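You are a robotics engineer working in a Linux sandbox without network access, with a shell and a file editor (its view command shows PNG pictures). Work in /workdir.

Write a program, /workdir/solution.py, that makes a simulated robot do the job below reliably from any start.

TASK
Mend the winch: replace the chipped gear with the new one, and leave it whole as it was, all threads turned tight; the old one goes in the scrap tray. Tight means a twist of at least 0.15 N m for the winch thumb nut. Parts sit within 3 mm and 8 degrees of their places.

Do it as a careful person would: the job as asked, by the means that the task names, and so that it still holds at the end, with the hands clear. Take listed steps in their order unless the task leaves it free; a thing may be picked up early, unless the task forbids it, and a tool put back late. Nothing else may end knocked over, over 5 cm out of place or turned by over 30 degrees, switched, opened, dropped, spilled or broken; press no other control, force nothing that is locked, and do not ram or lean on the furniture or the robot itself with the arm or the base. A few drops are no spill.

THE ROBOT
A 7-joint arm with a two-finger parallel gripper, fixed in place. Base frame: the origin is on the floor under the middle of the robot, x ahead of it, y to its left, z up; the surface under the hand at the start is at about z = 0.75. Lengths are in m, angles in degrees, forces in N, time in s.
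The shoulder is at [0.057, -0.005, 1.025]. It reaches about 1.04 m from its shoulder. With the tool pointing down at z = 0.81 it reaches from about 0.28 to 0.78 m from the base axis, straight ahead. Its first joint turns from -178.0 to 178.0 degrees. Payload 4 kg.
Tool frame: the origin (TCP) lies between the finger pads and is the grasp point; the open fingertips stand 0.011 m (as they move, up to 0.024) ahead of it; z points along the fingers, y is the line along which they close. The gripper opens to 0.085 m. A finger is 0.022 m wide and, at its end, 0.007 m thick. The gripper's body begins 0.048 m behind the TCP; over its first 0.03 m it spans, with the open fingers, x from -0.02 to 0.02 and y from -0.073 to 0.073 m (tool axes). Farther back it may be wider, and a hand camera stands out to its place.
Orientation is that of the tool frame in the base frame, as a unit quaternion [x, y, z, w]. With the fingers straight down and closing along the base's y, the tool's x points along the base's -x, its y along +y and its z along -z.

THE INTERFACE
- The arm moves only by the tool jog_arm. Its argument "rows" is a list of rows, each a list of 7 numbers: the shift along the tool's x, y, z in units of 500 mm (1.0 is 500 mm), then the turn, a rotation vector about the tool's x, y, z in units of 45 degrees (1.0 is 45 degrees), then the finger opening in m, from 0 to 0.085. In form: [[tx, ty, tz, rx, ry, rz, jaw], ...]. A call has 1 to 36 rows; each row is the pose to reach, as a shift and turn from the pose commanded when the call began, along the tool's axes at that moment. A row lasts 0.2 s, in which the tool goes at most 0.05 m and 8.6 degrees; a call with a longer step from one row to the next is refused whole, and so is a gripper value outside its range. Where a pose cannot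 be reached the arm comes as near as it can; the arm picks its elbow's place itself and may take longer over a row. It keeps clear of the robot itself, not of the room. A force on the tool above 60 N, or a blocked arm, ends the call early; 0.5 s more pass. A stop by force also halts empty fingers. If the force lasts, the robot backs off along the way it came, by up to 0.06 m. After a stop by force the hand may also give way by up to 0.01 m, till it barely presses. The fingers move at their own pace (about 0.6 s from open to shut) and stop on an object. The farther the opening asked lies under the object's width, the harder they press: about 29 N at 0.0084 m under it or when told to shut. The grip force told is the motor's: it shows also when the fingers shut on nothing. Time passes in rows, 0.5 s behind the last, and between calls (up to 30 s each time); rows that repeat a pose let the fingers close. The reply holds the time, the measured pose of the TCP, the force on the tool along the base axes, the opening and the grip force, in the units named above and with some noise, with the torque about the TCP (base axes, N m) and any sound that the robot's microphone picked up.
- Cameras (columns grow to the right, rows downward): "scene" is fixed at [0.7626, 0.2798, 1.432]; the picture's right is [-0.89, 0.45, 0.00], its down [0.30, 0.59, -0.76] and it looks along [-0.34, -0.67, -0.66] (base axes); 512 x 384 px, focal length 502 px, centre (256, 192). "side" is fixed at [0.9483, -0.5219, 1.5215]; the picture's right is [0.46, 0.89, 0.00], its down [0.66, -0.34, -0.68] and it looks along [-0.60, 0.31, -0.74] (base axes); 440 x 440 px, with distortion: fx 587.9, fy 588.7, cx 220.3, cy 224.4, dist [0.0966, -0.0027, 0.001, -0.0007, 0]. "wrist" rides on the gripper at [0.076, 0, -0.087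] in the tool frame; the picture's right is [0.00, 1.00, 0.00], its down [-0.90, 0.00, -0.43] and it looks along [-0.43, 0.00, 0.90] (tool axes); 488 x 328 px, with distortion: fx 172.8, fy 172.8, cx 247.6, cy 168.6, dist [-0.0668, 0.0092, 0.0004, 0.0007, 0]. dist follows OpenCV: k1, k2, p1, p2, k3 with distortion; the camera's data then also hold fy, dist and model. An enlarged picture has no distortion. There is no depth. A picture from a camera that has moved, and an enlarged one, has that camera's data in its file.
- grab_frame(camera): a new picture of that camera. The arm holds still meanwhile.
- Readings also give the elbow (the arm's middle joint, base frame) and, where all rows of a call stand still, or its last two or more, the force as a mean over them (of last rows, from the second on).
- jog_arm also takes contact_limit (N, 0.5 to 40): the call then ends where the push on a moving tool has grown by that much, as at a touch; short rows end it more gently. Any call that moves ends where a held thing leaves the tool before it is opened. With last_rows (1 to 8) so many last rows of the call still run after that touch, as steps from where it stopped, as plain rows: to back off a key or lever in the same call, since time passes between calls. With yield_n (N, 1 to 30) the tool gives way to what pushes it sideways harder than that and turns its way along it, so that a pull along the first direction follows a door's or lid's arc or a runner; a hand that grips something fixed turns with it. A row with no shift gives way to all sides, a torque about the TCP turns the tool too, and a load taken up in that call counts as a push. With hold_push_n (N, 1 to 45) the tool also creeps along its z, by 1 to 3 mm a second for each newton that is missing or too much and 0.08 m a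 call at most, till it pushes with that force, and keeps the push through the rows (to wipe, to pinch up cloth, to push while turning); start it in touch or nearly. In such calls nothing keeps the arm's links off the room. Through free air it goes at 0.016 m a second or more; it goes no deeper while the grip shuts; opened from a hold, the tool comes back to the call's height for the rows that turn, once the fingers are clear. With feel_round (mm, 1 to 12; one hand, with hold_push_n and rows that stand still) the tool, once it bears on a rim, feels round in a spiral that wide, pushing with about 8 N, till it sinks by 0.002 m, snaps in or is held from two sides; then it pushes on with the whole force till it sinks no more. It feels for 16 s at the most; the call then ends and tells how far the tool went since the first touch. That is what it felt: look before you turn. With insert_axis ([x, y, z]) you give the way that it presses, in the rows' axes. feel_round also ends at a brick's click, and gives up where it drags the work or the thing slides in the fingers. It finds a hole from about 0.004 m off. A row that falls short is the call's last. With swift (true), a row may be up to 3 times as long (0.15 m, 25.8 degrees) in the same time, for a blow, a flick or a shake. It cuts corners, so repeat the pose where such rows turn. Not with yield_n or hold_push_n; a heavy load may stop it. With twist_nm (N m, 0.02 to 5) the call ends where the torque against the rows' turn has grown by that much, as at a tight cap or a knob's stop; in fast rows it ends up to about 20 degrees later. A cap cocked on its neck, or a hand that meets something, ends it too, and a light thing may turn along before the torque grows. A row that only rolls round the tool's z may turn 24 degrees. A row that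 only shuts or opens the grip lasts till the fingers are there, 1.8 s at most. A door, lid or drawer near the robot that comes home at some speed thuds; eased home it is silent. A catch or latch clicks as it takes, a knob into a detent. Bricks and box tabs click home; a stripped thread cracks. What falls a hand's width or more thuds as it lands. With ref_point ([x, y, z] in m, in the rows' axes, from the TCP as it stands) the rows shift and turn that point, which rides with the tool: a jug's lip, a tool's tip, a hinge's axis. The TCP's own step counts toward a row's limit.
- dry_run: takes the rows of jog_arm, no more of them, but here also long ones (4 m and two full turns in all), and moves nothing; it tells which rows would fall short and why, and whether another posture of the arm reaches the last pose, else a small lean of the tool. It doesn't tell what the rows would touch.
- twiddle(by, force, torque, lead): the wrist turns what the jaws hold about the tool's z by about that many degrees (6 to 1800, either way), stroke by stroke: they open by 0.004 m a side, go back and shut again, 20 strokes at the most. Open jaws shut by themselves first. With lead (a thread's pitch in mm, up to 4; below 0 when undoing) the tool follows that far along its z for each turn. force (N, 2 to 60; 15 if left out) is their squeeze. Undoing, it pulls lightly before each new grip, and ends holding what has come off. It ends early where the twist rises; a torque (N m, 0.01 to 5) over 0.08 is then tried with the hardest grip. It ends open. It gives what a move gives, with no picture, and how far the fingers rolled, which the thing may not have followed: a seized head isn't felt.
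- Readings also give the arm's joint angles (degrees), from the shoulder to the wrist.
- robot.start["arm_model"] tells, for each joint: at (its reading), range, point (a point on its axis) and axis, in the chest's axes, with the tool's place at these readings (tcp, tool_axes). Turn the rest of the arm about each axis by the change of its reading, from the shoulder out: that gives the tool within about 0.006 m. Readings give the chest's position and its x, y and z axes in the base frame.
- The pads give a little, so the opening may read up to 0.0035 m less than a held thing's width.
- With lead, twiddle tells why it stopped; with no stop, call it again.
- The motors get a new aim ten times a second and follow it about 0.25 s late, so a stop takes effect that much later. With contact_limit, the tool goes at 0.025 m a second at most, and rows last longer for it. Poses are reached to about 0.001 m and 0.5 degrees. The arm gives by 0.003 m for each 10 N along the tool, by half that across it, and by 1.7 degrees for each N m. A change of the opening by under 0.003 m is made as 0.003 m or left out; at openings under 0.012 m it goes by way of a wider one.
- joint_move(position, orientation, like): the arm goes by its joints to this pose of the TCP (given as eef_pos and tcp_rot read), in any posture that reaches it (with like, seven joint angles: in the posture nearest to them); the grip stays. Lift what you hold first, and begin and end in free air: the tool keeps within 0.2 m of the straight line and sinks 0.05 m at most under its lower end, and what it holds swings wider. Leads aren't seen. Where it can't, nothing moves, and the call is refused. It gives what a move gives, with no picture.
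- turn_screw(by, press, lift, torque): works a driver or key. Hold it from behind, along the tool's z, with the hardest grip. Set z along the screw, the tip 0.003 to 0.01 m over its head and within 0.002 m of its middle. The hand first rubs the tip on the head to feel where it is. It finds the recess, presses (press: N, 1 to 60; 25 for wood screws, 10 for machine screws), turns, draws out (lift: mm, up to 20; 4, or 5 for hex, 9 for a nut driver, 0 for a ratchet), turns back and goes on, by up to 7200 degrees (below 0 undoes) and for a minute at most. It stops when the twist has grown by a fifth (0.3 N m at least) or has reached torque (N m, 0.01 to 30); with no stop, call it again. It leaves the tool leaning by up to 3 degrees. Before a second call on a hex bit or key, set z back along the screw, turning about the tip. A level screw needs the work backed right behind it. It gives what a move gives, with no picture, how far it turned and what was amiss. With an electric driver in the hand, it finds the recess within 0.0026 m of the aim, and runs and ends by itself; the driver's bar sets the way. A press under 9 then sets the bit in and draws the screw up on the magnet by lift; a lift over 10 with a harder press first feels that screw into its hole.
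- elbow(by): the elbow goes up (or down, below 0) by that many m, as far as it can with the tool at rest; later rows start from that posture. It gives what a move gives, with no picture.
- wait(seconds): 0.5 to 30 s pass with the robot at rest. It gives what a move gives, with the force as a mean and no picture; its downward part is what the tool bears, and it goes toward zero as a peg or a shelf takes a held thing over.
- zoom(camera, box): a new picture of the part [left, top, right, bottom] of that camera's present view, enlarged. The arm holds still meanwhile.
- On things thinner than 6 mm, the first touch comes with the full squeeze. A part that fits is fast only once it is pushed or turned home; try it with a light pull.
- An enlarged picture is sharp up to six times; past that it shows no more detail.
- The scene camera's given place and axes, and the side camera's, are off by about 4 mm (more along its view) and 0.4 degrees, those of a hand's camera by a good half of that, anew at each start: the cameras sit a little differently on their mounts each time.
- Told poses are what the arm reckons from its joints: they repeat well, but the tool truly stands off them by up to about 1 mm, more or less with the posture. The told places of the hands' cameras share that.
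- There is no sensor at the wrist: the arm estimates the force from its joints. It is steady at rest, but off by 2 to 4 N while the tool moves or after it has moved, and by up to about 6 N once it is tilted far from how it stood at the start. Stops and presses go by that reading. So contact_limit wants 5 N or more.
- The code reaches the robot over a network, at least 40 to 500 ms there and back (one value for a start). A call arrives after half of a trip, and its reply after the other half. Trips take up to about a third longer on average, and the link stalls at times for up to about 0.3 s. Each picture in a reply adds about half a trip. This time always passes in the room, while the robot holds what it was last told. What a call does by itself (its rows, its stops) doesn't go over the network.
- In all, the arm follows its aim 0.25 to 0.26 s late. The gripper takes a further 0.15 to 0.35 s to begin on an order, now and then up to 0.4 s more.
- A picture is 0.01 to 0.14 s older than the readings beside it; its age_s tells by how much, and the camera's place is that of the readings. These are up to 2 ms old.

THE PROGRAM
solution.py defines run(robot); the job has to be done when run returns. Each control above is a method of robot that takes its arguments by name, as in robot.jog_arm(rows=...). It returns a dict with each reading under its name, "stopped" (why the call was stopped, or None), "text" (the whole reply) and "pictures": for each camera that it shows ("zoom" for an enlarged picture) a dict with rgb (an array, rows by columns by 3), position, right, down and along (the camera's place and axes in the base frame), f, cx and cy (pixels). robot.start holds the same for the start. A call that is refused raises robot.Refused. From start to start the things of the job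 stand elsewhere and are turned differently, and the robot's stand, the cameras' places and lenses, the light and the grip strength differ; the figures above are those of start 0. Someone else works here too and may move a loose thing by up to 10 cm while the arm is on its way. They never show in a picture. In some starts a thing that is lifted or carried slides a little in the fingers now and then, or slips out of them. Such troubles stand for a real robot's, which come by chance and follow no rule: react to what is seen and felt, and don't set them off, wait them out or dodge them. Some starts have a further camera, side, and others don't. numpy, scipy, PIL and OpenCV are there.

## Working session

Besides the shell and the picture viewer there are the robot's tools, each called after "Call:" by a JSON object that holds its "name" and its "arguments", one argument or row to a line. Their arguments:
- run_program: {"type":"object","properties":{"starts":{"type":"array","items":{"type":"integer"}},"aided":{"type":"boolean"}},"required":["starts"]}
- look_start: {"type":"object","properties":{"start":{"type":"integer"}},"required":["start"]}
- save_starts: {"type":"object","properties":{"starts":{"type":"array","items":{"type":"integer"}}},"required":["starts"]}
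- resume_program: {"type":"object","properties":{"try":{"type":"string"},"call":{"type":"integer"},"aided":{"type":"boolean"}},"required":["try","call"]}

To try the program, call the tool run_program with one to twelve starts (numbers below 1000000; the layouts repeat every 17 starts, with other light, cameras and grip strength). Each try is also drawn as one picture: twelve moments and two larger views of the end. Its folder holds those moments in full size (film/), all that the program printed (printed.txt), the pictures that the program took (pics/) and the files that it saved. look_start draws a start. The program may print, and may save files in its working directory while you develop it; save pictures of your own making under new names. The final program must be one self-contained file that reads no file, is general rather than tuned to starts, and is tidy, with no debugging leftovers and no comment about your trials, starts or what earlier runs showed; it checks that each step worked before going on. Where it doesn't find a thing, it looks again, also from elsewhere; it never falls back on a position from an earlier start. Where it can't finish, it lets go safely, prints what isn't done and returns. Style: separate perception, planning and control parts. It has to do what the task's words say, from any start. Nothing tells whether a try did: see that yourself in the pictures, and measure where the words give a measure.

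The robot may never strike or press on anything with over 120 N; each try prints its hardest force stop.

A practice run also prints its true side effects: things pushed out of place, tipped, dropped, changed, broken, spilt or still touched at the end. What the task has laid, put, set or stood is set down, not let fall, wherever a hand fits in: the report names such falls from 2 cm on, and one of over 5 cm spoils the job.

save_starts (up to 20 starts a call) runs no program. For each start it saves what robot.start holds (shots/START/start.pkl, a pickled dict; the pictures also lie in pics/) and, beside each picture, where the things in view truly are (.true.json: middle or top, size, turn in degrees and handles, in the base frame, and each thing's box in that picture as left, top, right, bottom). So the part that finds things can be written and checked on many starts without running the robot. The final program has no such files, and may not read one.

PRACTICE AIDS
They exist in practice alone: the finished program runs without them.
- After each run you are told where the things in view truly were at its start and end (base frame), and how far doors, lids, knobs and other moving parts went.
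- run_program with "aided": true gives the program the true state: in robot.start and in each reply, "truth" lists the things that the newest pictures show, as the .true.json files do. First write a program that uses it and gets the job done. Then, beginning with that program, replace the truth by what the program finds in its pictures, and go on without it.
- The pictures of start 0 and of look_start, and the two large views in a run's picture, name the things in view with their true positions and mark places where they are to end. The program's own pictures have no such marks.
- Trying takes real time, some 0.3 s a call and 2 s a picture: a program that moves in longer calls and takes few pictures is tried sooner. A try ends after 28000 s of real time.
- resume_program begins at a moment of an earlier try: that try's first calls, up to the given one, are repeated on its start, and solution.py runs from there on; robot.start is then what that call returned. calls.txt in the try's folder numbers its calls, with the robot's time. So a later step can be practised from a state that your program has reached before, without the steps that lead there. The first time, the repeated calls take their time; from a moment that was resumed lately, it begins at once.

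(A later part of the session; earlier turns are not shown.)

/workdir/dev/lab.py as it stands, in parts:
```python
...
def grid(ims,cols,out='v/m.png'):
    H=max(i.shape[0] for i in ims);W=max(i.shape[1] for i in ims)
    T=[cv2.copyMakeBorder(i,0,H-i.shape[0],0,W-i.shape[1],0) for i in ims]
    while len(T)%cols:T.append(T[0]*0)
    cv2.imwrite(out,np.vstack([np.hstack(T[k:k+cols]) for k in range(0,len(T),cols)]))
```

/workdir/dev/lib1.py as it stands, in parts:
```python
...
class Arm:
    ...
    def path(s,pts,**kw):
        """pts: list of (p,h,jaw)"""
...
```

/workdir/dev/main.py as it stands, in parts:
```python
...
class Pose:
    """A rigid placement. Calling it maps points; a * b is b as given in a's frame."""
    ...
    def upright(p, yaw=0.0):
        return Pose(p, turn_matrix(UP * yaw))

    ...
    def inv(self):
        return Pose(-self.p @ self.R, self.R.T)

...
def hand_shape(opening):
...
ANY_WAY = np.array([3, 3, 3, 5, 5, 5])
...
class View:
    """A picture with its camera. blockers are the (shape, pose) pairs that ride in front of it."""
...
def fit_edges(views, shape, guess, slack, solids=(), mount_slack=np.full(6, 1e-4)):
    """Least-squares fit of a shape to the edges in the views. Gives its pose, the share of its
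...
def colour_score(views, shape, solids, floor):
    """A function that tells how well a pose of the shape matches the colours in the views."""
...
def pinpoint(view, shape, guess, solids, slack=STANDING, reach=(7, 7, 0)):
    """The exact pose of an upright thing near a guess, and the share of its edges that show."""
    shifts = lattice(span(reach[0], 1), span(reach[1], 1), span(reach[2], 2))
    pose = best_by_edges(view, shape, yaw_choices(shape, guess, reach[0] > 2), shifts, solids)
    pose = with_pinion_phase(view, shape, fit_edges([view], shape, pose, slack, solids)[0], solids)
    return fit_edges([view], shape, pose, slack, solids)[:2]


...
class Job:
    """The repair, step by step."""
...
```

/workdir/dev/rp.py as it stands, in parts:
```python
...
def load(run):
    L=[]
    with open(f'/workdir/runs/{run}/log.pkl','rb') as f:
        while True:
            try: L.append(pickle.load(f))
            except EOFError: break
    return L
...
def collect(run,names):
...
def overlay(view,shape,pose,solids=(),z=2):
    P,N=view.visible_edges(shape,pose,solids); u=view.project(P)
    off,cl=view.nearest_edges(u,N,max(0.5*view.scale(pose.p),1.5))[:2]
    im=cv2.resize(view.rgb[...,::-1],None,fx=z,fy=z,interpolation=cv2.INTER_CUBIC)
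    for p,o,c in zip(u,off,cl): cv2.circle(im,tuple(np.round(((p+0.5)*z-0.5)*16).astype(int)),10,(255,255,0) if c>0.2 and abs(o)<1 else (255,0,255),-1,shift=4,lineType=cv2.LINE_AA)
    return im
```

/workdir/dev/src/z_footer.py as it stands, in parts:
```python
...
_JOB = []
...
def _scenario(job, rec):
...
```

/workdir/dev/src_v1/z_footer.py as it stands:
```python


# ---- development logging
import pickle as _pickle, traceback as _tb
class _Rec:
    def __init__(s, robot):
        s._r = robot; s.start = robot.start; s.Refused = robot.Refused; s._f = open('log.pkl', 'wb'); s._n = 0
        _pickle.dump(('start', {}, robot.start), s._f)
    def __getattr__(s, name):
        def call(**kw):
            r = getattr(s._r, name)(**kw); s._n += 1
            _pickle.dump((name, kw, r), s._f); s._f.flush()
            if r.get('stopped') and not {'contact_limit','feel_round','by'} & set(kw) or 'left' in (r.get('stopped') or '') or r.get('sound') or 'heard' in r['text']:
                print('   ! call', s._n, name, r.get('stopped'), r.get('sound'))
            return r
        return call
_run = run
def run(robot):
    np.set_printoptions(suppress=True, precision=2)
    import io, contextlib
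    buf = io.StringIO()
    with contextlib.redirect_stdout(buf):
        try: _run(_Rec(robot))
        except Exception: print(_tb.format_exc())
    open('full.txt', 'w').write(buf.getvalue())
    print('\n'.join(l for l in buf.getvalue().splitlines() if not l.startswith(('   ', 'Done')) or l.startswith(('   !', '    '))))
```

```bash
cd /workdir && sed -n 291,560p dev/src/e_control.py; cat dev/src/z_footer.py; cat dev/build.sh dev/rp.py dev/ed.py
```

```text
        except (Trouble, self.robot.Refused) as trouble:
            print(f"Trouble while taking the hand clear: {trouble}")
        print("Not done: " + "; ".join(step[0] for step in steps) if steps else "The winch is mended.")

    def attempt(self, name, action, *parts):
        """Does a step. After any trouble the hand is freed and the step's part is sought afresh."""
        for tries in range(self.TRIES):
            try:
                if tries:
                    self.free_the_hand()
                    for part in parts:
                        part.lost = True
                    if not self.bench.winch.lost:
                        self.eyes.survey()
                action(*parts)
                print(f"Done: {name}")
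                return True
            except (Trouble, self.robot.Refused) as trouble:
                print(f"Trouble while trying to {name}: {trouble}")
        return False

    def free_the_hand(self):
        """Sets down what is still held and takes the hand clear."""
        part = self.bench.held
        if part and self.arm.load_width:
            self.set_aside()
        elif part:
            self.let_go()
            part.lost = True
        self.retreat()

    # ------------------------------------------------------------------------------- getting about

    def retreat(self):
        """Draws the empty hand back along its fingers, and up to where it is free."""
        hand = self.arm.pose
        free = self.bench.z + FREE_HEIGHT + fingertip_depth(0)
        if hand.p[2] < free - 2 or hand.tilt > 8:
            back = hand * Pose(UP * np.clip(free - hand.p[2], 0, 30))
            top = back.at_height(max(free, back.p[2]))
            self.arm.go(back, top, Pose.upright(within_reach(top.p), top.yaw), step=25)

    def hover(self, hand):
        """Takes the empty hand to over a pose."""
        self.arm.go(*plan_crossing(self.bench, self.arm.pose, hand, hand_skin(0), FREE_HEIGHT))

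    def carry(self, hand):
        """Takes the held part to a pose of the hand, no higher than need be."""
        self.arm.go(*plan_crossing(self.bench, self.arm.pose, hand, load_skin(self.bench.held), CARRY_HEIGHT), hand, step=28)

    # ------------------------------------------------------------------------- taking and leaving

    def choose_grasp(self, part):
        grasp = plan_grasp(self.bench, part)
        if grasp is None:
            raise Trouble(f"the fingers cannot get at the {part.name}")
        self.arm.jaw = grasp.width + JAW_CLEARANCE
        return grasp

    def take(self, part):
        """Gets a part into a working grasp. One that lies over, or awkwardly, is first stood up."""
        for _ in range(self.TRIES):
            grasp = self.choose_grasp(part)
            if part.pose.tilt < 1:
                self.hover(Pose.upright(within_reach(grasp.hand.at_height(self.bench.z + 145).p), grasp.hand.yaw))
                self.eyes.locate(part)
                grasp = self.choose_grasp(part)
            self.close_on(part, grasp)
            if grasp.working:
                return
            self.draw_out(30)
            self.set_aside()
        raise Trouble(f"the {part.name} does not stay upright")

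    def close_on(self, part, grasp):
        """Grips a part. One that is on the winch is unscrewed, or drawn most of the way up its pin."""
        bench, arm, hand = self.bench, self.arm, grasp.hand
        part.grasps_tried.append(hand)
        ahead = hand * Pose(UP * 30)
        self.hover(ahead)
        arm.settle(ahead.at_height(arm.pose.p[2]), tries=3)
        if arm.feel_to(ahead.p[2], 9) > 1 or arm.feel(hand(UP * 3) - arm.pose.p, 9) > 1:
            raise Trouble(f"something is in the way of the fingers at the {part.name}")
        arm.settle(hand)
        if part.shape is NUT and part.mounted:
            self.unscrew(part, hand.p)
        else:
            arm.set_jaw(0)
        if not 0.75 * grasp.width - 1.5 < arm.opening < grasp.width + 3.5:
            arm.set_jaw(grasp.width + JAW_CLEARANCE)
            raise Trouble(f"the fingers did not close on the {part.name}")
        grip = (arm.pose if grasp.working else hand).inv() * part.pose
        part.grip = Pose.upright(grip.p * [1, 0, 1], grip.yaw) if grasp.working else grip
        bench.held, part.width, arm.load_width = part, grasp.width, arm.opening
        if part.mounted and part.shape is not NUT:
            self.draw_out(max(bench.z + part.pin_z - 6 - part.pose.p[2], 1))

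    def draw_out(self, rise):
        """Lifts the held part gently; if it is caught, it is left where it was."""
        part, height = self.bench.held, self.arm.pose.p[2]
        if self.arm.feel(UP * rise, 16) > 2:
            self.arm.press(height, 0)
            self.let_go()
            raise Trouble(f"the {part.name} is caught")

    def let_go(self):
        part, self.bench.held = self.bench.held, None
        self.bench.place(part, self.arm.pose * part.grip)
        self.arm.set_jaw(part.width + JAW_CLEARANCE)

    def put_down(self, hand, floor):
        """From over a pose of the hand, lowers the held part onto a floor, lets go and looks at it."""
        arm, part = self.arm, self.bench.held
        if arm.feel_to(hand.p[2] + 8, 9) > 0 or abs(arm.press(hand.p[2])) > 8:
            self.bench.keep_off((hand * part.grip).p)
            raise Trouble(f"the {part.name} did not come to rest where it should")
        self.let_go()
        if part.pose.tilt < 8:
            part.pose = Pose.upright(part.pose.p, part.pose.yaw).at_height(floor)
        self.retreat()
        self.eyes.locate(part)

    def set_aside(self):
        hand = plan_parking(self.bench, self.arm.pose)
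        if hand is None:
            raise Trouble("there is no free place on the bench")
        self.carry(hand.moved(UP * CARRY_HEIGHT))
        self.put_down(hand, self.bench.z)

    def park(self, part):
        if not self.bench.stands_on_bench(part):
            self.take(part)
            self.set_aside()

    def scrap(self, gear):
        """Sets the gear down in the tray, having checked from over it that the tray has not moved."""
        bench = self.bench
        self.take(gear)
        for _ in range(3):
            aim = bench.tray.pose(UP * TRAY_FLOOR)
            wrist = np.clip(wrist_angle(self.arm.pose), -WRIST_RANGE, WRIST_RANGE)
            hand = Pose.upright(aim + UP * gear.grip_z, bearing(aim) + wrist)
            self.carry(hand.moved(UP * (CARRY_HEIGHT - TRAY_FLOOR)))
            if not self.eyes.spot_tray([self.eyes.look()]):
                raise Trouble("the scrap tray is not where it was")
            if level_distance(bench.tray.pose.p, aim) < 8:
                self.put_down(hand, aim[2])
                if not bench.in_tray(gear):
                    raise Trouble(f"the {gear.name} is not in the tray")
                return
        raise Trouble("the scrap tray does not stay put")

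    def check_scrap(self):
        self.eyes.survey()
        if not self.bench.in_tray(self.bench.old):
            self.scrap(self.bench.old)

    # ------------------------------------------------------------------------- work on the winch

    def fit(self, part):
        """Puts a gear or the bar on its seat, and looks that it stays there."""
        bench = self.bench
        if part.shape is GEAR:
            self.hover(Pose.upright(bench.seat(part).p, work_yaw(bench.winch.pose)))
            self.eyes.remeasure(bench.motor)
        self.put_on_pin(part, 0)
        self.retreat()
        self.eyes.locate(part)
        if not part.mounted or part.pose.p[2] > bench.seat(part).p[2] + 2.5:
            raise Trouble(f"the {part.name} is not on its seat")

    def put_on_pin(self, part, rest):
        """Takes a part, slides it down its pin to the height over its seat where it rests, and lets go."""
        bench, arm = self.bench, self.arm
        tip = part.pin_z - part.seat.p[2] - rest
        self.take(part)
        self.eyes.check_grip()
        for _ in range(3):
            hand = plan_seating(bench, arm.pose).moved(UP * rest)
            self.carry(hand.moved(UP * (tip + 6)))
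            arm.settle(hand.moved(UP * (tip + 6)), part.grip.p, tries=2)
            gap = arm.press(hand.p[2])
            if gap > tip - 4:
                arm.feel_for_hole()
                gap = arm.press(hand.p[2])
            if part.shape in (GEAR, DRUM) and 2 < gap < 12:
                gap = self.ease_into_mesh(hand)
            if abs(gap) > 2:
                self.eyes.check_grip()
            seat = bench.seat(part).moved(UP * rest)
            off = (arm.pose * part.grip).p - seat.p
            if off[2] < 2 and np.linalg.norm(off) < 6:
                self.let_go()
                return bench.place(part, Pose.upright(seat.p, part.pose.yaw))
            self.eyes.remeasure(bench.winch)
            self.draw_out(max(tip - off[2] - 3, 1))
        raise Trouble(f"the {part.name} does not go on")

    def ease_into_mesh(self, hand):
        """Turns a gear that rests on the teeth of its mate, pushing lightly, till it drops in."""
        self.arm.roll(16, 0, 1.5, hold_push_n=4)
        return self.arm.press(hand.p[2])

    def stroke(self, nut, centre, angle):
        """Grips a nut at one end of the wrist's range and turns it; the fingers stay shut."""
        arm, start, width = self.arm, -np.sign(angle) * WRIST_RANGE, nut.holds[0].width
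        arm.roll(start - arm.wrist, width + JAW_CLEARANCE)
        arm.go(Pose.upright(centre, bearing(centre) + start))
        if not arm.roll(angle, 0) or abs(arm.opening - width) > 3.5:
            arm.set_jaw(width + JAW_CLEARANCE)
            raise Trouble(f"the fingers could not turn the {nut.name}")

    def unscrew(self, nut, centre):
        """Turns a nut till a light pull shows it to be off the thread, and keeps hold of it."""
        arm, lead = self.arm, THREAD_PITCH * self.STROKE / 360
        left = max(THREAD_LENGTH - (nut.pose.p[2] - self.bench.seat(nut).p[2]), 0)
        risen = 0.0
        for _ in range(int(left / lead) + 5):
            self.stroke(nut, centre + UP * risen, self.STROKE)
            risen = min(risen + lead, left)
            if risen == left:
                if arm.nudge(5) > 2.2:
                    nut.pose = Pose(arm.pose.p - UP * nut.grip_z, nut.pose.R)
                    return
                arm.nudge(-5)
        arm.set_jaw(nut.holds[0].width + JAW_CLEARANCE)
        raise Trouble(f"the {nut.name} does not come off")

    def screw_on(self, nut):
        """Runs a nut down its stud, turns it tight, and looks that it is down on the bar."""
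        bench, arm = self.bench, self.arm
        self.put_on_pin(nut, THREAD_LENGTH)
        centre = bench.seat(nut)(UP * nut.grip_z)
        for left in np.arange(THREAD_LENGTH / THREAD_PITCH * 360, 0, -self.STROKE):
            self.stroke(nut, centre + UP * (left / 360 * THREAD_PITCH - 0.4), -min(self.STROKE, left + 60))
        arm.set_jaw(nut.width + JAW_CLEARANCE)
        arm.settle(Pose.upright(centre, bearing(centre) + 30))
        tight = any(arm.twist_tight(self.TIGHT) for _ in range(4))
        arm.set_jaw(nut.width + JAW_CLEARANCE)
        bench.place(nut, bench.seat(nut))
        self.retreat()
        if not tight:
            raise Trouble(f"the {nut.name} is not tight")
        height = self.eyes.height_on_pin(nut)
        if height is None or height > 2:
            self.eyes.inspect(nut, nut.pose(nut.shape.middle))
            if nut.lost or not nut.mounted or nut.pose.p[2] > bench.seat(nut).p[2] + 2:
                raise Trouble(f"the {nut.name} is not down on the bar")


def run(robot):
    Job(robot).run()


# ---- development logging
import pickle as _pickle, traceback as _tb, time as _time, random as _random
_CFG = __CFG__
class _Rec:
    def __init__(s, robot):
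        s._r = robot; s.start = robot.start; s.Refused = robot.Refused; s._f = open('log.pkl', 'wb'); s._n = 0
        s.truth = {}; s.drop_in = None; s.t = 0
        _pickle.dump(('start', {}, robot.start), s._f)
    def _call(s, name, **kw):
        r = getattr(s._r, name)(**kw); s._n += 1; s.t = r.get('time', s.t)
        _pickle.dump((name, kw, r), s._f); s._f.flush()
        if r.get('pictures'): s.truth = r.get('truth', [])
        if r.get('stopped') and not {'contact_limit','feel_round','by'} & set(kw) or 'left' in (r.get('stopped') or '') or r.get('heard'):
            print('   ! call', s._n, name, r.get('stopped'), r.get('heard'))
        return r
    def __getattr__(s, name):
        def call(**kw):
            if name == 'jog_arm' and s.drop_in is not None and _JOB[0].arm.load_width and 'hold_push_n' not in kw:
                rows = kw['rows']
                if s.drop_in < len(rows):
                    k, s.drop_in = s.drop_in, None
                    w = min(_JOB[0].bench.held.width + 8, 85) / 1000
                    rows = rows[:k] + [row[:6] + [w] for row in rows[k:k + 3]]
                    rows += [rows[-1]] * 2
                    r = s._call(name, rows=rows)
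                    print('   ! injected drop at', np.array(r['eef_pos']) * 1000 - _JOB[0].bench.winch.pose.p)
                    return s._call(name, rows=[[0] * 7])
                s.drop_in -= len(rows)
            return s._call(name, **kw)
        return call
_JOB = []
def _fmt(x):
    if isinstance(x, Pose): return '<%s yaw %.1f lean %s>' % (x.p.round(1), x.yaw, x.lean[:2].round(1))
    if isinstance(x, Grasp): return 'Grasp(%s %.0f %s)' % (_fmt(x.hand), x.width, x.working)
    if isinstance(x, Thing): return x.name
    if isinstance(x, Shape): return [k for k, v in globals().items() if v is x][0]
    if isinstance(x, (tuple, list)): return ' '.join(map(_fmt, x))
    if isinstance(x, (float, np.floating)): return '%.2f' % x
    return str(x)
def _spy(owner, name, show=lambda *a: ''):
    f = owner[name] if isinstance(owner, dict) else getattr(owner, name)
    def g(*a, **k):
        t = _time.process_time(); r = f(*a, **k)
        print('   %d/%.0fs %s %s -> %s (%.1fs)' % (_JOB[1]._n, _JOB[1].t, name, show(*a), _fmt(r), _time.process_time() - t))
        return r
    if isinstance(owner, dict): owner[name] = g
    else: setattr(owner, name, g)
def _truth(shape):
    key = {GEAR: ('new gear', 'chipped'), DRUM: ('drum',), NUT: ('thumb',), BAR: ('bridge',)}[shape]
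    return ' '.join('%s t%s y%s' % ((np.array(t['centre']) * 1000).round(), t['tilt'], t['yaw']) for t in _JOB[1].truth if 'tilt' in t and any(k in t['name'] for k in key))
_G = globals()
_spy(_G, 'pinpoint', lambda v, s, *a: _fmt(s)); _spy(_G, 'measure_grip', lambda v, s, g: _fmt([s, g]))
_spy(_G, 'find_lying', lambda v, s, n, *a: '%s near %s TRUE %s' % (_fmt(s), n.round(), _truth(s))); _spy(_G, 'find_tray')
_spy(_G, 'plan_grasp', lambda b, p: p.name); _spy(_G, 'plan_parking'); _spy(HandCamera, 'calibrate')
_spy(Arm, 'press'); _spy(Arm, 'nudge'); _spy(Arm, 'twist_tight'); _spy(Arm, 'feel_for_hole'); _spy(Job, 'ease_into_mesh'); _spy(Lookout, 'height_on_pin')
def _scenario(job, rec):
    rng = _random.Random(int(abs(rec.start['eef_pos'][0]) * 1e4) + int(rec.start['pictures']['scene']['rgb'].sum()) + _CFG.get('seed', 0))
    close_on, attempt, used = Job.close_on, Job.attempt, {}
    def my_attempt(self, name, action, *parts):
        used['step'] = name
        return attempt(self, name, action, *parts)
    def my_close(self, part, grasp):
        close_on(self, part, grasp)
        rec.drop_in = None
        if grasp.working and used['step'] not in used and rng.random() < _CFG.get('drop', 0):
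            used[used['step']] = 1
            rec.drop_in = rng.randrange(*_CFG.get('rows', (0, 22)))
    Job.close_on, Job.attempt = my_close, my_attempt
    if _CFG.get('topple'):
        steps = Job.steps
        def topple(part):
            real_lean, real_work, real_locate = _G['righting_lean'], _G['working_grasps'], Lookout.locate
            _G['righting_lean'] = lambda axis: real_lean(-axis); _G['working_grasps'] = lambda *a: []
            try:
                for _ in range(rng.choice(_CFG['topple'])):
                    job.close_on(part, job.choose_grasp(part)); job.draw_out(30)
                    hand = plan_parking(job.bench, job.arm.pose); job.carry(hand.moved(UP * 36)); job.put_down(hand, job.bench.z)
            finally:
                _G['righting_lean'], _G['working_grasps'] = real_lean, real_work
        def my_steps(self):
            S = steps(self); b = self.bench
            return S[:7] + [x for part in (b.new, b.drum, b.bar, b.nuts[0]) for x in (('topple ' + part.name, topple, part), ('right ' + part.name, self.park, part))] + (S[7:] if _CFG.get('finish') else [])
        Job.steps = my_steps
def run(robot):
    np.set_printoptions(suppress=True, precision=2)
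    import io, contextlib
    buf = io.StringIO()
    with contextlib.redirect_stdout(buf):
        try:
            rec = _Rec(robot); job = Job(rec); _JOB[:] = [job, rec]; _scenario(job, rec); job.run()
        except Exception: print(_tb.format_exc())
    open('full.txt', 'w').write(buf.getvalue())
    print('\n'.join(l[:150] for l in buf.getvalue().splitlines() if not l.startswith(('   ', 'Done')) or l.startswith(('   !', '    ')) and 'None thud' not in l))
#!/bin/bash
cd /workdir/dev/src
cat a_*.py b_*.py c_*.py d_*.py e_*.py > ../main.py
if [ "$1" = clean ]; then cp ../main.py /workdir/solution.py; else (cat ../main.py; sed "s/__CFG__/dict($1)/" z_footer.py) > /workdir/solution.py; fi
python3 -m pyflakes ../main.py 2>/dev/null; python3 -c "import ast;ast.parse(open('/workdir/solution.py').read())"
"""replay a logged run with its own program; collects calls of perception functions"""
import pickle,sys,io,contextlib,numpy as np,cv2,types
def load(run):
    L=[]
    with open(f'/workdir/runs/{run}/log.pkl','rb') as f:
        while True:
            try: L.append(pickle.load(f))
            except EOFError: break
    return L
class Mock:
    class Refused(Exception): pass
    def __init__(s,L): s.L=L; s.start=L[0][2]; s.n=0
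    def __getattr__(s,name):
        def call(**kw):
            s.n+=1
            if s.n>=len(s.L): raise StopIteration
            assert s.L[s.n][0]==name,(s.n,name,s.L[s.n][0])
            return s.L[s.n][2]
        return call
def collect(run,names):
    L=load(run); m=types.ModuleType('old'); exec(open(f'/workdir/runs/{run}/solution.py').read(),m.__dict__)
    r=Mock(L); out=[]
    for n in names:
        def mk(n,f):
            def g(*a,**k):
                res=f(*a,**k); out.append((r.n,n,a,k,res)); return res
            return g
        m.__dict__[n]=mk(n,m.__dict__[n])
    with contextlib.redirect_stdout(io.StringIO()):
        try: m._run(r)
        except StopIteration: pass
    return m,L,out
def overlay(view,shape,pose,solids=(),z=2):
    P,N=view.visible_edges(shape,pose,solids); u=view.project(P)
    off,cl=view.nearest_edges(u,N,max(0.5*view.scale(pose.p),1.5))[:2]
    im=cv2.resize(view.rgb[...,::-1],None,fx=z,fy=z,interpolation=cv2.INTER_CUBIC)
    for p,o,c in zip(u,off,cl): cv2.circle(im,tuple(np.round(((p+0.5)*z-0.5)*16).astype(int)),10,(255,255,0) if c>0.2 and abs(o)<1 else (255,0,255),-1,shift=4,lineType=cv2.LINE_AA)
    return im
import os
os.chdir('/workdir/dev/src')
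a,t,c,d,e,z='a_geometry.py b_things.py c_perception.py d_planning.py e_control.py z_footer.py'.split()
def sub(path, old, new, count=1):
    s=open(path).read(); assert s.count(old)>=1,(path,old); open(path,'w').write(s.replace(old,new,count))
def cut(path, a, b, new):
    s=open(path).read(); i=s.index(a); j=s.index(b,i); open(path,'w').write(s[:i]+new+s[j:])
```

```bash
cd /workdir && cat runs/021_start13/full.txt | cut -c1-260 | head -60; echo ------; grep -n "find_lying" runs/021_start12/full.txt | cut -c1-300; cat dev/cs.py dev/extract.py dev/lab.py; ls dev/cases
```

```text
   18/27s pinpoint WHOLE_WINCH -> <[ 194.  -641.   752.1] yaw 0.3 lean [0.1 0. ]> 0.85 (1.1s)
   18/27s pinpoint WHOLE_WINCH -> <[ 190.1 -643.5  752. ] yaw 0.3 lean [-0.  0.]> 0.90 (1.1s)
   18/27s pinpoint WHOLE_WINCH -> <[ 191.9 -647.4  752.1] yaw 0.3 lean [-0.1 -0.1]> 0.98 (1.1s)
   18/27s pinpoint WHOLE_WINCH -> <[ 196.3 -645.   752.2] yaw 0.2 lean [ 0.1 -0.1]> 0.89 (1.1s)
   18/27s pinpoint WHOLE_WINCH -> <[ 195.6 -645.3  752.3] yaw 0.2 lean [ 0.1 -0.1]> 0.85 (1.1s)
   18/27s pinpoint WHOLE_WINCH -> <[ 191.8 -647.2  752. ] yaw 0.3 lean [-0.1 -0.1]> 0.87 (1.1s)
   18/27s pinpoint WHOLE_WINCH -> <[ 190.2 -643.2  752.1] yaw 0.2 lean [-0.1  0. ]> 0.88 (1.0s)
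   18/27s pinpoint WHOLE_WINCH -> <[ 193.8 -641.6  752.2] yaw 0.4 lean [0.1 0.1]> 0.88 (1.0s)
   18/27s calibrate  -> <[ 192.8 -644.3  748.2] yaw -0.6 lean [ 0. -0.]> 0.87 (12.4s)
   23/52s press  -> 0.82 (0.0s)
Done: find the winch
   32/66s find_tray  -> 0.96 <[ 135.5 -528.9  749. ] yaw 83.0 lean [0. 0.]> (0.1s)
   40/79s find_lying GEAR near [ 342. -599.  761.] TRUE [ 344. -597.  764.] t0 y-155.0 [ 204. -645.  800.] t0 y-180.0 -> <[ 344.9 -596.4  752.5] yaw 114.1 lean [6.2 7.1]> 0.87 0.42 (3.0s)
   48/97s find_lying GEAR near [-119. -873.  761.] TRUE [ 344. -597.  764.] t0 y-155.0 [ 204. -645.  800.] t0 y-180.0 -> <[-141.3 -868.   771.2] yaw 175.5 lean [-62.5  14. ]> 0.29 0.35 (2.5s)
   72/143s find_lying GEAR near [-158. -885.  761.] TRUE [ 344. -597.  764.] t0 y-155.0 [ 204. -645.  800.] t0 y-180.0 -> <[-164.9 -871.4  775.7] yaw -127.0 lean [-100.3  -20.8]> 0.27 0.34 (2.5s)
Trouble while trying to look over the bench: the new gear is nowhere to be seen
   104/197s find_lying GEAR near [ 342. -599.  761.] TRUE [ 344. -597.  764.] t0 y-155.0 [ 204. -645.  800.] t0 y-180.0 -> <[ 344.6 -596.5  752.4] yaw 24.4 lean [-7.1  6.3]> 0.88 0.40 (3.0s)
   112/214s find_lying GEAR near [-117. -873.  761.] TRUE [ 344. -597.  764.] t0 y-155.0 [ 204. -645.  800.] t0 y-180.0 -> <[-138.  -867.7  771.8] yaw -133.2 lean [-23.5  59. ]> 0.29 0.33 (2.5s)
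   136/259s find_lying GEAR near [-158. -885.  761.] TRUE [ 344. -597.  764.] t0 y-155.0 [ 204. -645.  800.] t0 y-180.0 -> <[-150.6 -890.4  774.8] yaw 86.1 lean [-92.5 -11.2]> 0.29 0.32 (2.2s)
Trouble while trying to look over the bench: the new gear is nowhere to be seen
   168/313s find_lying GEAR near [ 342. -599.  761.] TRUE [ 344. -597.  764.] t0 y-155.0 [ 204. -645.  800.] t0 y-180.0 -> <[ 344.8 -596.5  752.2] yaw 114.3 lean [5.8 7.4]> 0.88 0.41 (2.9s)
   176/330s find_lying GEAR near [-118. -872.  761.] TRUE [ 344. -597.  764.] t0 y-155.0 [ 204. -645.  800.] t0 y-180.0 -> <[-137.2 -868.2  772.3] yaw 161.1 lean [-63.6  -1. ]> 0.30 0.34 (2.5s)
   200/374s find_lying GEAR near [-158. -885.  761.] TRUE [ 344. -597.  764.] t0 y-155.0 [ 204. -645.  800.] t0 y-180.0 -> <[-150.1 -890.3  774.4] yaw 85.0 lean [-93.3 -13.1]> 0.28 0.35 (1.9s)
Trouble while trying to look over the bench: the new gear is nowhere to be seen
   232/430s find_lying GEAR near [ 342. -599.  761.] TRUE [ 344. -597.  764.] t0 y-155.0 [ 204. -645.  800.] t0 y-180.0 -> <[ 344.9 -596.5  752.5] yaw 39.4 lean [-4.5  7.9]> 0.88 0.42 (2.7s)
   240/446s find_lying GEAR near [-118. -873.  761.] TRUE [ 344. -597.  764.] t0 y-155.0 [ 204. -645.  800.] t0 y-180.0 -> <[-139.2 -867.3  772.6] yaw -133.8 lean [-24.4  58.9]> 0.29 0.32 (2.3s)
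   264/491s find_lying GEAR near [-158. -885.  761.] TRUE [ 344. -597.  764.] t0 y-155.0 [ 204. -645.  800.] t0 y-180.0 -> <[-150.3 -889.5  775.8] yaw 87.6 lean [-90.9 -11.2]> 0.28 0.37 (1.9s)
Trouble while trying to look over the bench: the new gear is nowhere to be seen
   296/546s find_lying GEAR near [ 342. -599.  761.] TRUE [ 344. -597.  764.] t0 y-155.0 [ 204. -645.  800.] t0 y-180.0 -> <[ 344.3 -596.3  752.6] yaw 114.2 lean [9.  0.2]> 0.87 0.43 (2.7s)
   304/562s find_lying GEAR near [-119. -873.  761.] TRUE [ 344. -597.  764.] t0 y-155.0 [ 204. -645.  800.] t0 y-180.0 -> <[-140.  -868.   771.2] yaw -168.3 lean [-54.6  31.1]> 0.30 0.35 (2.3s)
   328/608s find_lying GEAR near [-158. -885.  761.] TRUE [ 344. -597.  764.] t0 y-155.0 [ 204. -645.  800.] t0 y-180.0 -> <[-151.  -891.3  775.5] yaw 84.4 lean [-94.5 -10.9]> 0.28 0.33 (2.0s)
Trouble while trying to look over the bench: the new gear is nowhere to be seen
   360/664s find_lying GEAR near [ 342. -599.  761.] TRUE [ 344. -597.  764.] t0 y-155.0 [ 204. -645.  800.] t0 y-180.0 -> <[ 344.9 -596.6  752.5] yaw 113.9 lean [4.2 8.8]> 0.88 0.43 (2.8s)
   368/681s find_lying GEAR near [-119. -873.  761.] TRUE [ 344. -597.  764.] t0 y-155.0 [ 204. -645.  800.] t0 y-180.0 -> <[-137.9 -868.6  771.8] yaw -174.5 lean [-53.2  27.7]> 0.30 0.33 (2.3s)
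   392/727s find_lying GEAR near [-157. -884.  761.] TRUE [ 344. -597.  764.] t0 y-155.0 [ 204. -645.  800.] t0 y-180.0 -> <[-161.2 -886.9  771.6] yaw 10.4 lean [-128.4   12.6]> 0.26 0.36 (2.1s)
Trouble while trying to look over the bench: the new gear is nowhere to be seen
Not done: look over the bench; take off the first thumb nut; take off the second thumb nut; take off the bridge bar; take off the drum gear; put the chipped gear in the scrap tray; fit the new gear; fit the drum gear; fit the bridge bar; screw the first thumb 
------
13:   39/82s find_lying GEAR near [ 302. -392.  762.] TRUE [ 301. -389.  764.] t0 y61.0 [ 304. -495.  800.] t0 y180.0 -> <[ 301.4 -389.2  754. ] yaw 76.4 lean [1.4 9.5]> 0.85 0.50 (2.9s)
14:   47/101s find_lying GEAR near [ -26. -728.  762.] TRUE [ 301. -389.  764.] t0 y61.0 [ 304. -495.  800.] t0 y180.0 -> <[  -6.9 -732.6  776.3] yaw -98.5 lean [107.3  22.7]> 0.30 0.35 (3.0s)
15:   63/135s find_lying GEAR near [ 260. -809.  762.] TRUE [ 301. -389.  764.] t0 y61.0 [ 304. -495.  800.] t0 y180.0 -> <[ 274.1 -761.5  774.4] yaw -160.8 lean [-72.8  -6.4]> 0.18 0.38 (2.5s)
16:   79/164s find_lying GEAR near [ 292. -801.  762.] TRUE [ 301. -389.  764.] t0 y61.0 [ 304. -495.  800.] t0 y180.0 -> <[ 299.2 -748.1  834.3] yaw 109.6 lean [-70.3   8.9]> 0.06 0.29 (2.7s)
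17:   103/209s find_lying GEAR near [ 385. -846.  762.] TRUE [ 301. -389.  764.] t0 y61.0 [ 304. -495.  800.] t0 y180.0 -> <[ 401.7 -836.2  784.1] yaw 133.0 lean [-94. -13.]> 0.20 0.38 (2.2s)
18:   111/224s find_lying GEAR near [ -11. -735.  762.] TRUE [ 301. -389.  764.] t0 y61.0 [ 304. -495.  800.] t0 y180.0 -> <[ -12.9 -735.3  775.7] yaw 111.7 lean [-47.1 108.2]> 0.28 0.30 (2.7s)
20:   127/254s find_lying GEAR near [ 302. -393.  762.] TRUE [ 301. -389.  764.] t0 y61.0 [ 304. -495.  800.] t0 y180.0 -> <[ 301.2 -389.2  754.2] yaw 106.5 lean [6.3 8.2]> 0.85 0.50 (2.9s)
75:   318/693s find_lying DRUM near [ 211. -572.  762.] TRUE [ 209. -574.  764.] t0 y-180.0 -> <[ 209.2 -573.8  750.7] yaw -103.7 lean [0.2 0.1]> 0.86 0.85 (2.5s)
import sys,pickle; sys.path.insert(0,'/workdir/dev')
import main; from main import *; from rp import overlay,load; from lab import *
np.set_printoptions(precision=2,suppress=True,linewidth=170)
def cases(run):
    out=[]
    for c in pickle.load(open(f'/workdir/dev/cases/{run}.pkl','rb')):
        v=View(c['pic'],Pose(*c['corr'])); v.hand=Pose(*c['hand'])
        v.blockers=[(hand_shape(round(c['opening'])),v.hand)]+[(getattr(main,s),Pose(*p)) for s,p in c['held']]
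        c.update(view=v,S=getattr(main,c['shape']),guess=Pose(*c['guess']),solids=[(getattr(main,s),Pose(*p)) for s,p in c['solids']],pose=Pose(*c['res'][0]))
        out.append(c)
    return out
"""stores perception cases of a run in plain form: dev/cases/RUN.pkl"""
import sys,os; sys.path.insert(0,'/workdir/dev')
from rp import *
os.makedirs('/workdir/dev/cases',exist_ok=True)
for run in sys.argv[1:]:
    m,L,out=collect(run,['pinpoint','measure_grip'])
    names={id(v):k for k,v in m.__dict__.items() if isinstance(v,m.Shape)}
    P=lambda p:(p.p,p.R)
    cases=[]
    for n,fn,a,k,res in out:
        v=a[0]
        if id(a[1]) not in names or names[id(a[1])]=='WHOLE_WINCH': continue
        idx=max(i for i in range(n+1) if L[i][0]=='zoom' and np.array_equal(L[i][2]['pictures']['zoom']['rgb'],v.rgb))
        op=[L[i][2]['opening'] for i in range(idx) if 'opening' in L[i][2]][-1]*1000
        cases.append(dict(n=idx,fn=fn,shape=names[id(a[1])],guess=P(a[2]),pic=L[idx][2]['pictures']['zoom'],truth=L[idx][2].get('truth'),corr=P(v.told.inv()*v.pose),hand=P(v.hand),opening=op,
            held=[(names[id(s)],P(p)) for s,p in v.blockers[1:]],solids=[(names[id(s)],P(p)) for s,p in (a[3] if len(a)>3 else [])],rest=a[4:],res=(P(res[0]),res[1])))
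    pickle.dump(cases,open(f'/workdir/dev/cases/{run}.pkl','wb')); print(run,len(cases))
import numpy as np,cv2
PAL=np.array([[0,0,0],[0,0,255],[0,128,255],[0,255,255],[0,200,0],[255,80,0],[255,255,255]],np.uint8)
def lab(v): return np.hstack([v.rgb[...,::-1],PAL[v.labels]])
def grid(ims,cols,out='v/m.png'):
    H=max(i.shape[0] for i in ims);W=max(i.shape[1] for i in ims)
    T=[cv2.copyMakeBorder(i,0,H-i.shape[0],0,W-i.shape[1],0) for i in ims]
    while len(T)%cols:T.append(T[0]*0)
    cv2.imwrite(out,np.vstack([np.hstack(T[k:k+cols]) for k in range(0,len(T),cols)]))
016_start14.pkl
016_start3.pkl
019_start0.pkl
019_start10.pkl
019_start11.pkl
019_start2.pkl
019_start5.pkl
019_start8.pkl
019_start9.pkl
```

```bash
cd /workdir && python3 - <<'E'
import re
s=open('dev/rp.py').read()
s=s.replace("        try: m._run(r)\n","        try:\n            if hasattr(m,'_run'): m._run(r)\n            else:\n                rec=types.SimpleNamespace(_n=0,t=0,truth=[],start=r.start,drop_in=None); job=m.Job(r); m._JOB[:]=[job,rec]; m._scenario(job,rec); job.run()\n")
open('dev/rp.py','w').write(s)
E
cat > dev/extract2.py <<'E'
"""stores find_lying cases of a run in plain form: dev/cases/L_RUN.pkl"""
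import sys,os; sys.path.insert(0,'/workdir/dev')
from rp import *
for run in sys.argv[1:]:
    m,L,out=collect(run,['find_lying'])
    names={id(v):k for k,v in m.__dict__.items() if isinstance(v,m.Shape)}
    P=lambda p:(p.p,p.R)
    cases=[]
    for n,fn,a,k,res in out:
        vs=[]
        for v in a[0]:
            idx=max(i for i in range(n+1) if L[i][0]=='zoom' and np.array_equal(L[i][2]['pictures']['zoom']['rgb'],v.rgb))
            op=[L[i][2]['opening'] for i in range(idx) if 'opening' in L[i][2]][-1]*1000
            vs.append(dict(pic=L[idx][2]['pictures']['zoom'],truth=L[idx][2].get('truth'),corr=P(v.told.inv()*v.pose),hand=P(v.hand),opening=op))
        cases.append(dict(n=n,run=run,views=vs,shape=names[id(a[1])],near=a[2],solids=[(names[id(s)],P(p)) for s,p in a[3]],z=a[4],res=(P(res[0]),*res[1:])))
    pickle.dump(cases,open(f'/workdir/dev/cases/L_{run}.pkl','wb')); print(run,len(cases))
E
cat >> dev/cs.py <<'E'
def lying(run):
    out=[]
    for c in pickle.load(open(f'/workdir/dev/cases/L_{run}.pkl','rb')):
        V=[]
        for w in c['views']:
            v=View(w['pic'],Pose(*w['corr'])); v.hand=Pose(*w['hand']); v.blockers=[(hand_shape(round(w['opening'])),v.hand)]; V.append(v)
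        key={'GEAR':('new gear','chipped'),'DRUM':('drum',),'NUT':('thumb',),'BAR':('bridge',)}[c['shape']]
        T=[t for w in c['views'] for t in (w['truth'] or []) if 'tilt' in t and any(k in t['name'] for k in key)]
        T=min(T,key=lambda t:np.linalg.norm(np.array(t['centre'])*1000-c['near']),default=None)
        c.update(V=V,S=getattr(main,c['shape']),solids=[(getattr(main,s),Pose(*p)) for s,p in c['solids']],pose=Pose(*c['res'][0]),T=T)
        out.append(c)
    return out
def fmt(x): return '<%s yaw %.1f tilt %.1f>'%(x.p.round(1),x.yaw,x.tilt)
E
(time python3 dev/extract2.py 021_start12 > /tmp/a.txt 2>&1 &) ; time python3 dev/extract2.py 021_start13; sleep 5; cat /tmp/a.txt
```

```text
021_start13 18
021_start12 8
real	0m39.707s
user	0m38.464s
sys	0m0.703s

real	0m46.190s
user	0m45.038s
sys	0m0.735s
```

```bash
cd /workdir && cat > /tmp/x.py <<'E'
import sys; sys.path.insert(0,'/workdir/dev')
from cs import *
C=lying('021_start13'); c=C[0]
print(c['T'], c['z'])
V=c['V']; S=c['S']; sol=c['solids']
up=pinpoint(V[0],S,Pose.upright([344,-597,c['z']],0),sol)
print(fmt(up[0]),up[1])
p,sh,_=fit_edges(V,S,up[0],ANY_WAY,sol); print(fmt(p),sh)
sc=colour_score(V,S,sol,760); print(sc(p),sc(c['pose']))
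ims=[overlay(v,S,p,sol,1) for v in V]+[overlay(v,S,c['pose'],sol,1) for v in V]+[PAL[v.labels] for v in V]
grid(ims,4)
E
python3 /tmp/x.py
```

```text
{'name': 'new gear', 'centre': [0.344, -0.597, 0.764], 'size': [0.051, 0.051, 0.029], 'yaw': -155.0, 'tilt': 0, 'foot_top_z': [0.75, 0.779]} 749.0000370418294
<[ 345.2 -596.2  749. ] yaw 24.3 tilt 0.0> 0.8482142857142857
<[ 345.1 -595.9  749.9] yaw 24.5 tilt 0.3> 0.7254116599910992
0.8801984928905663 0.874873507051023
```

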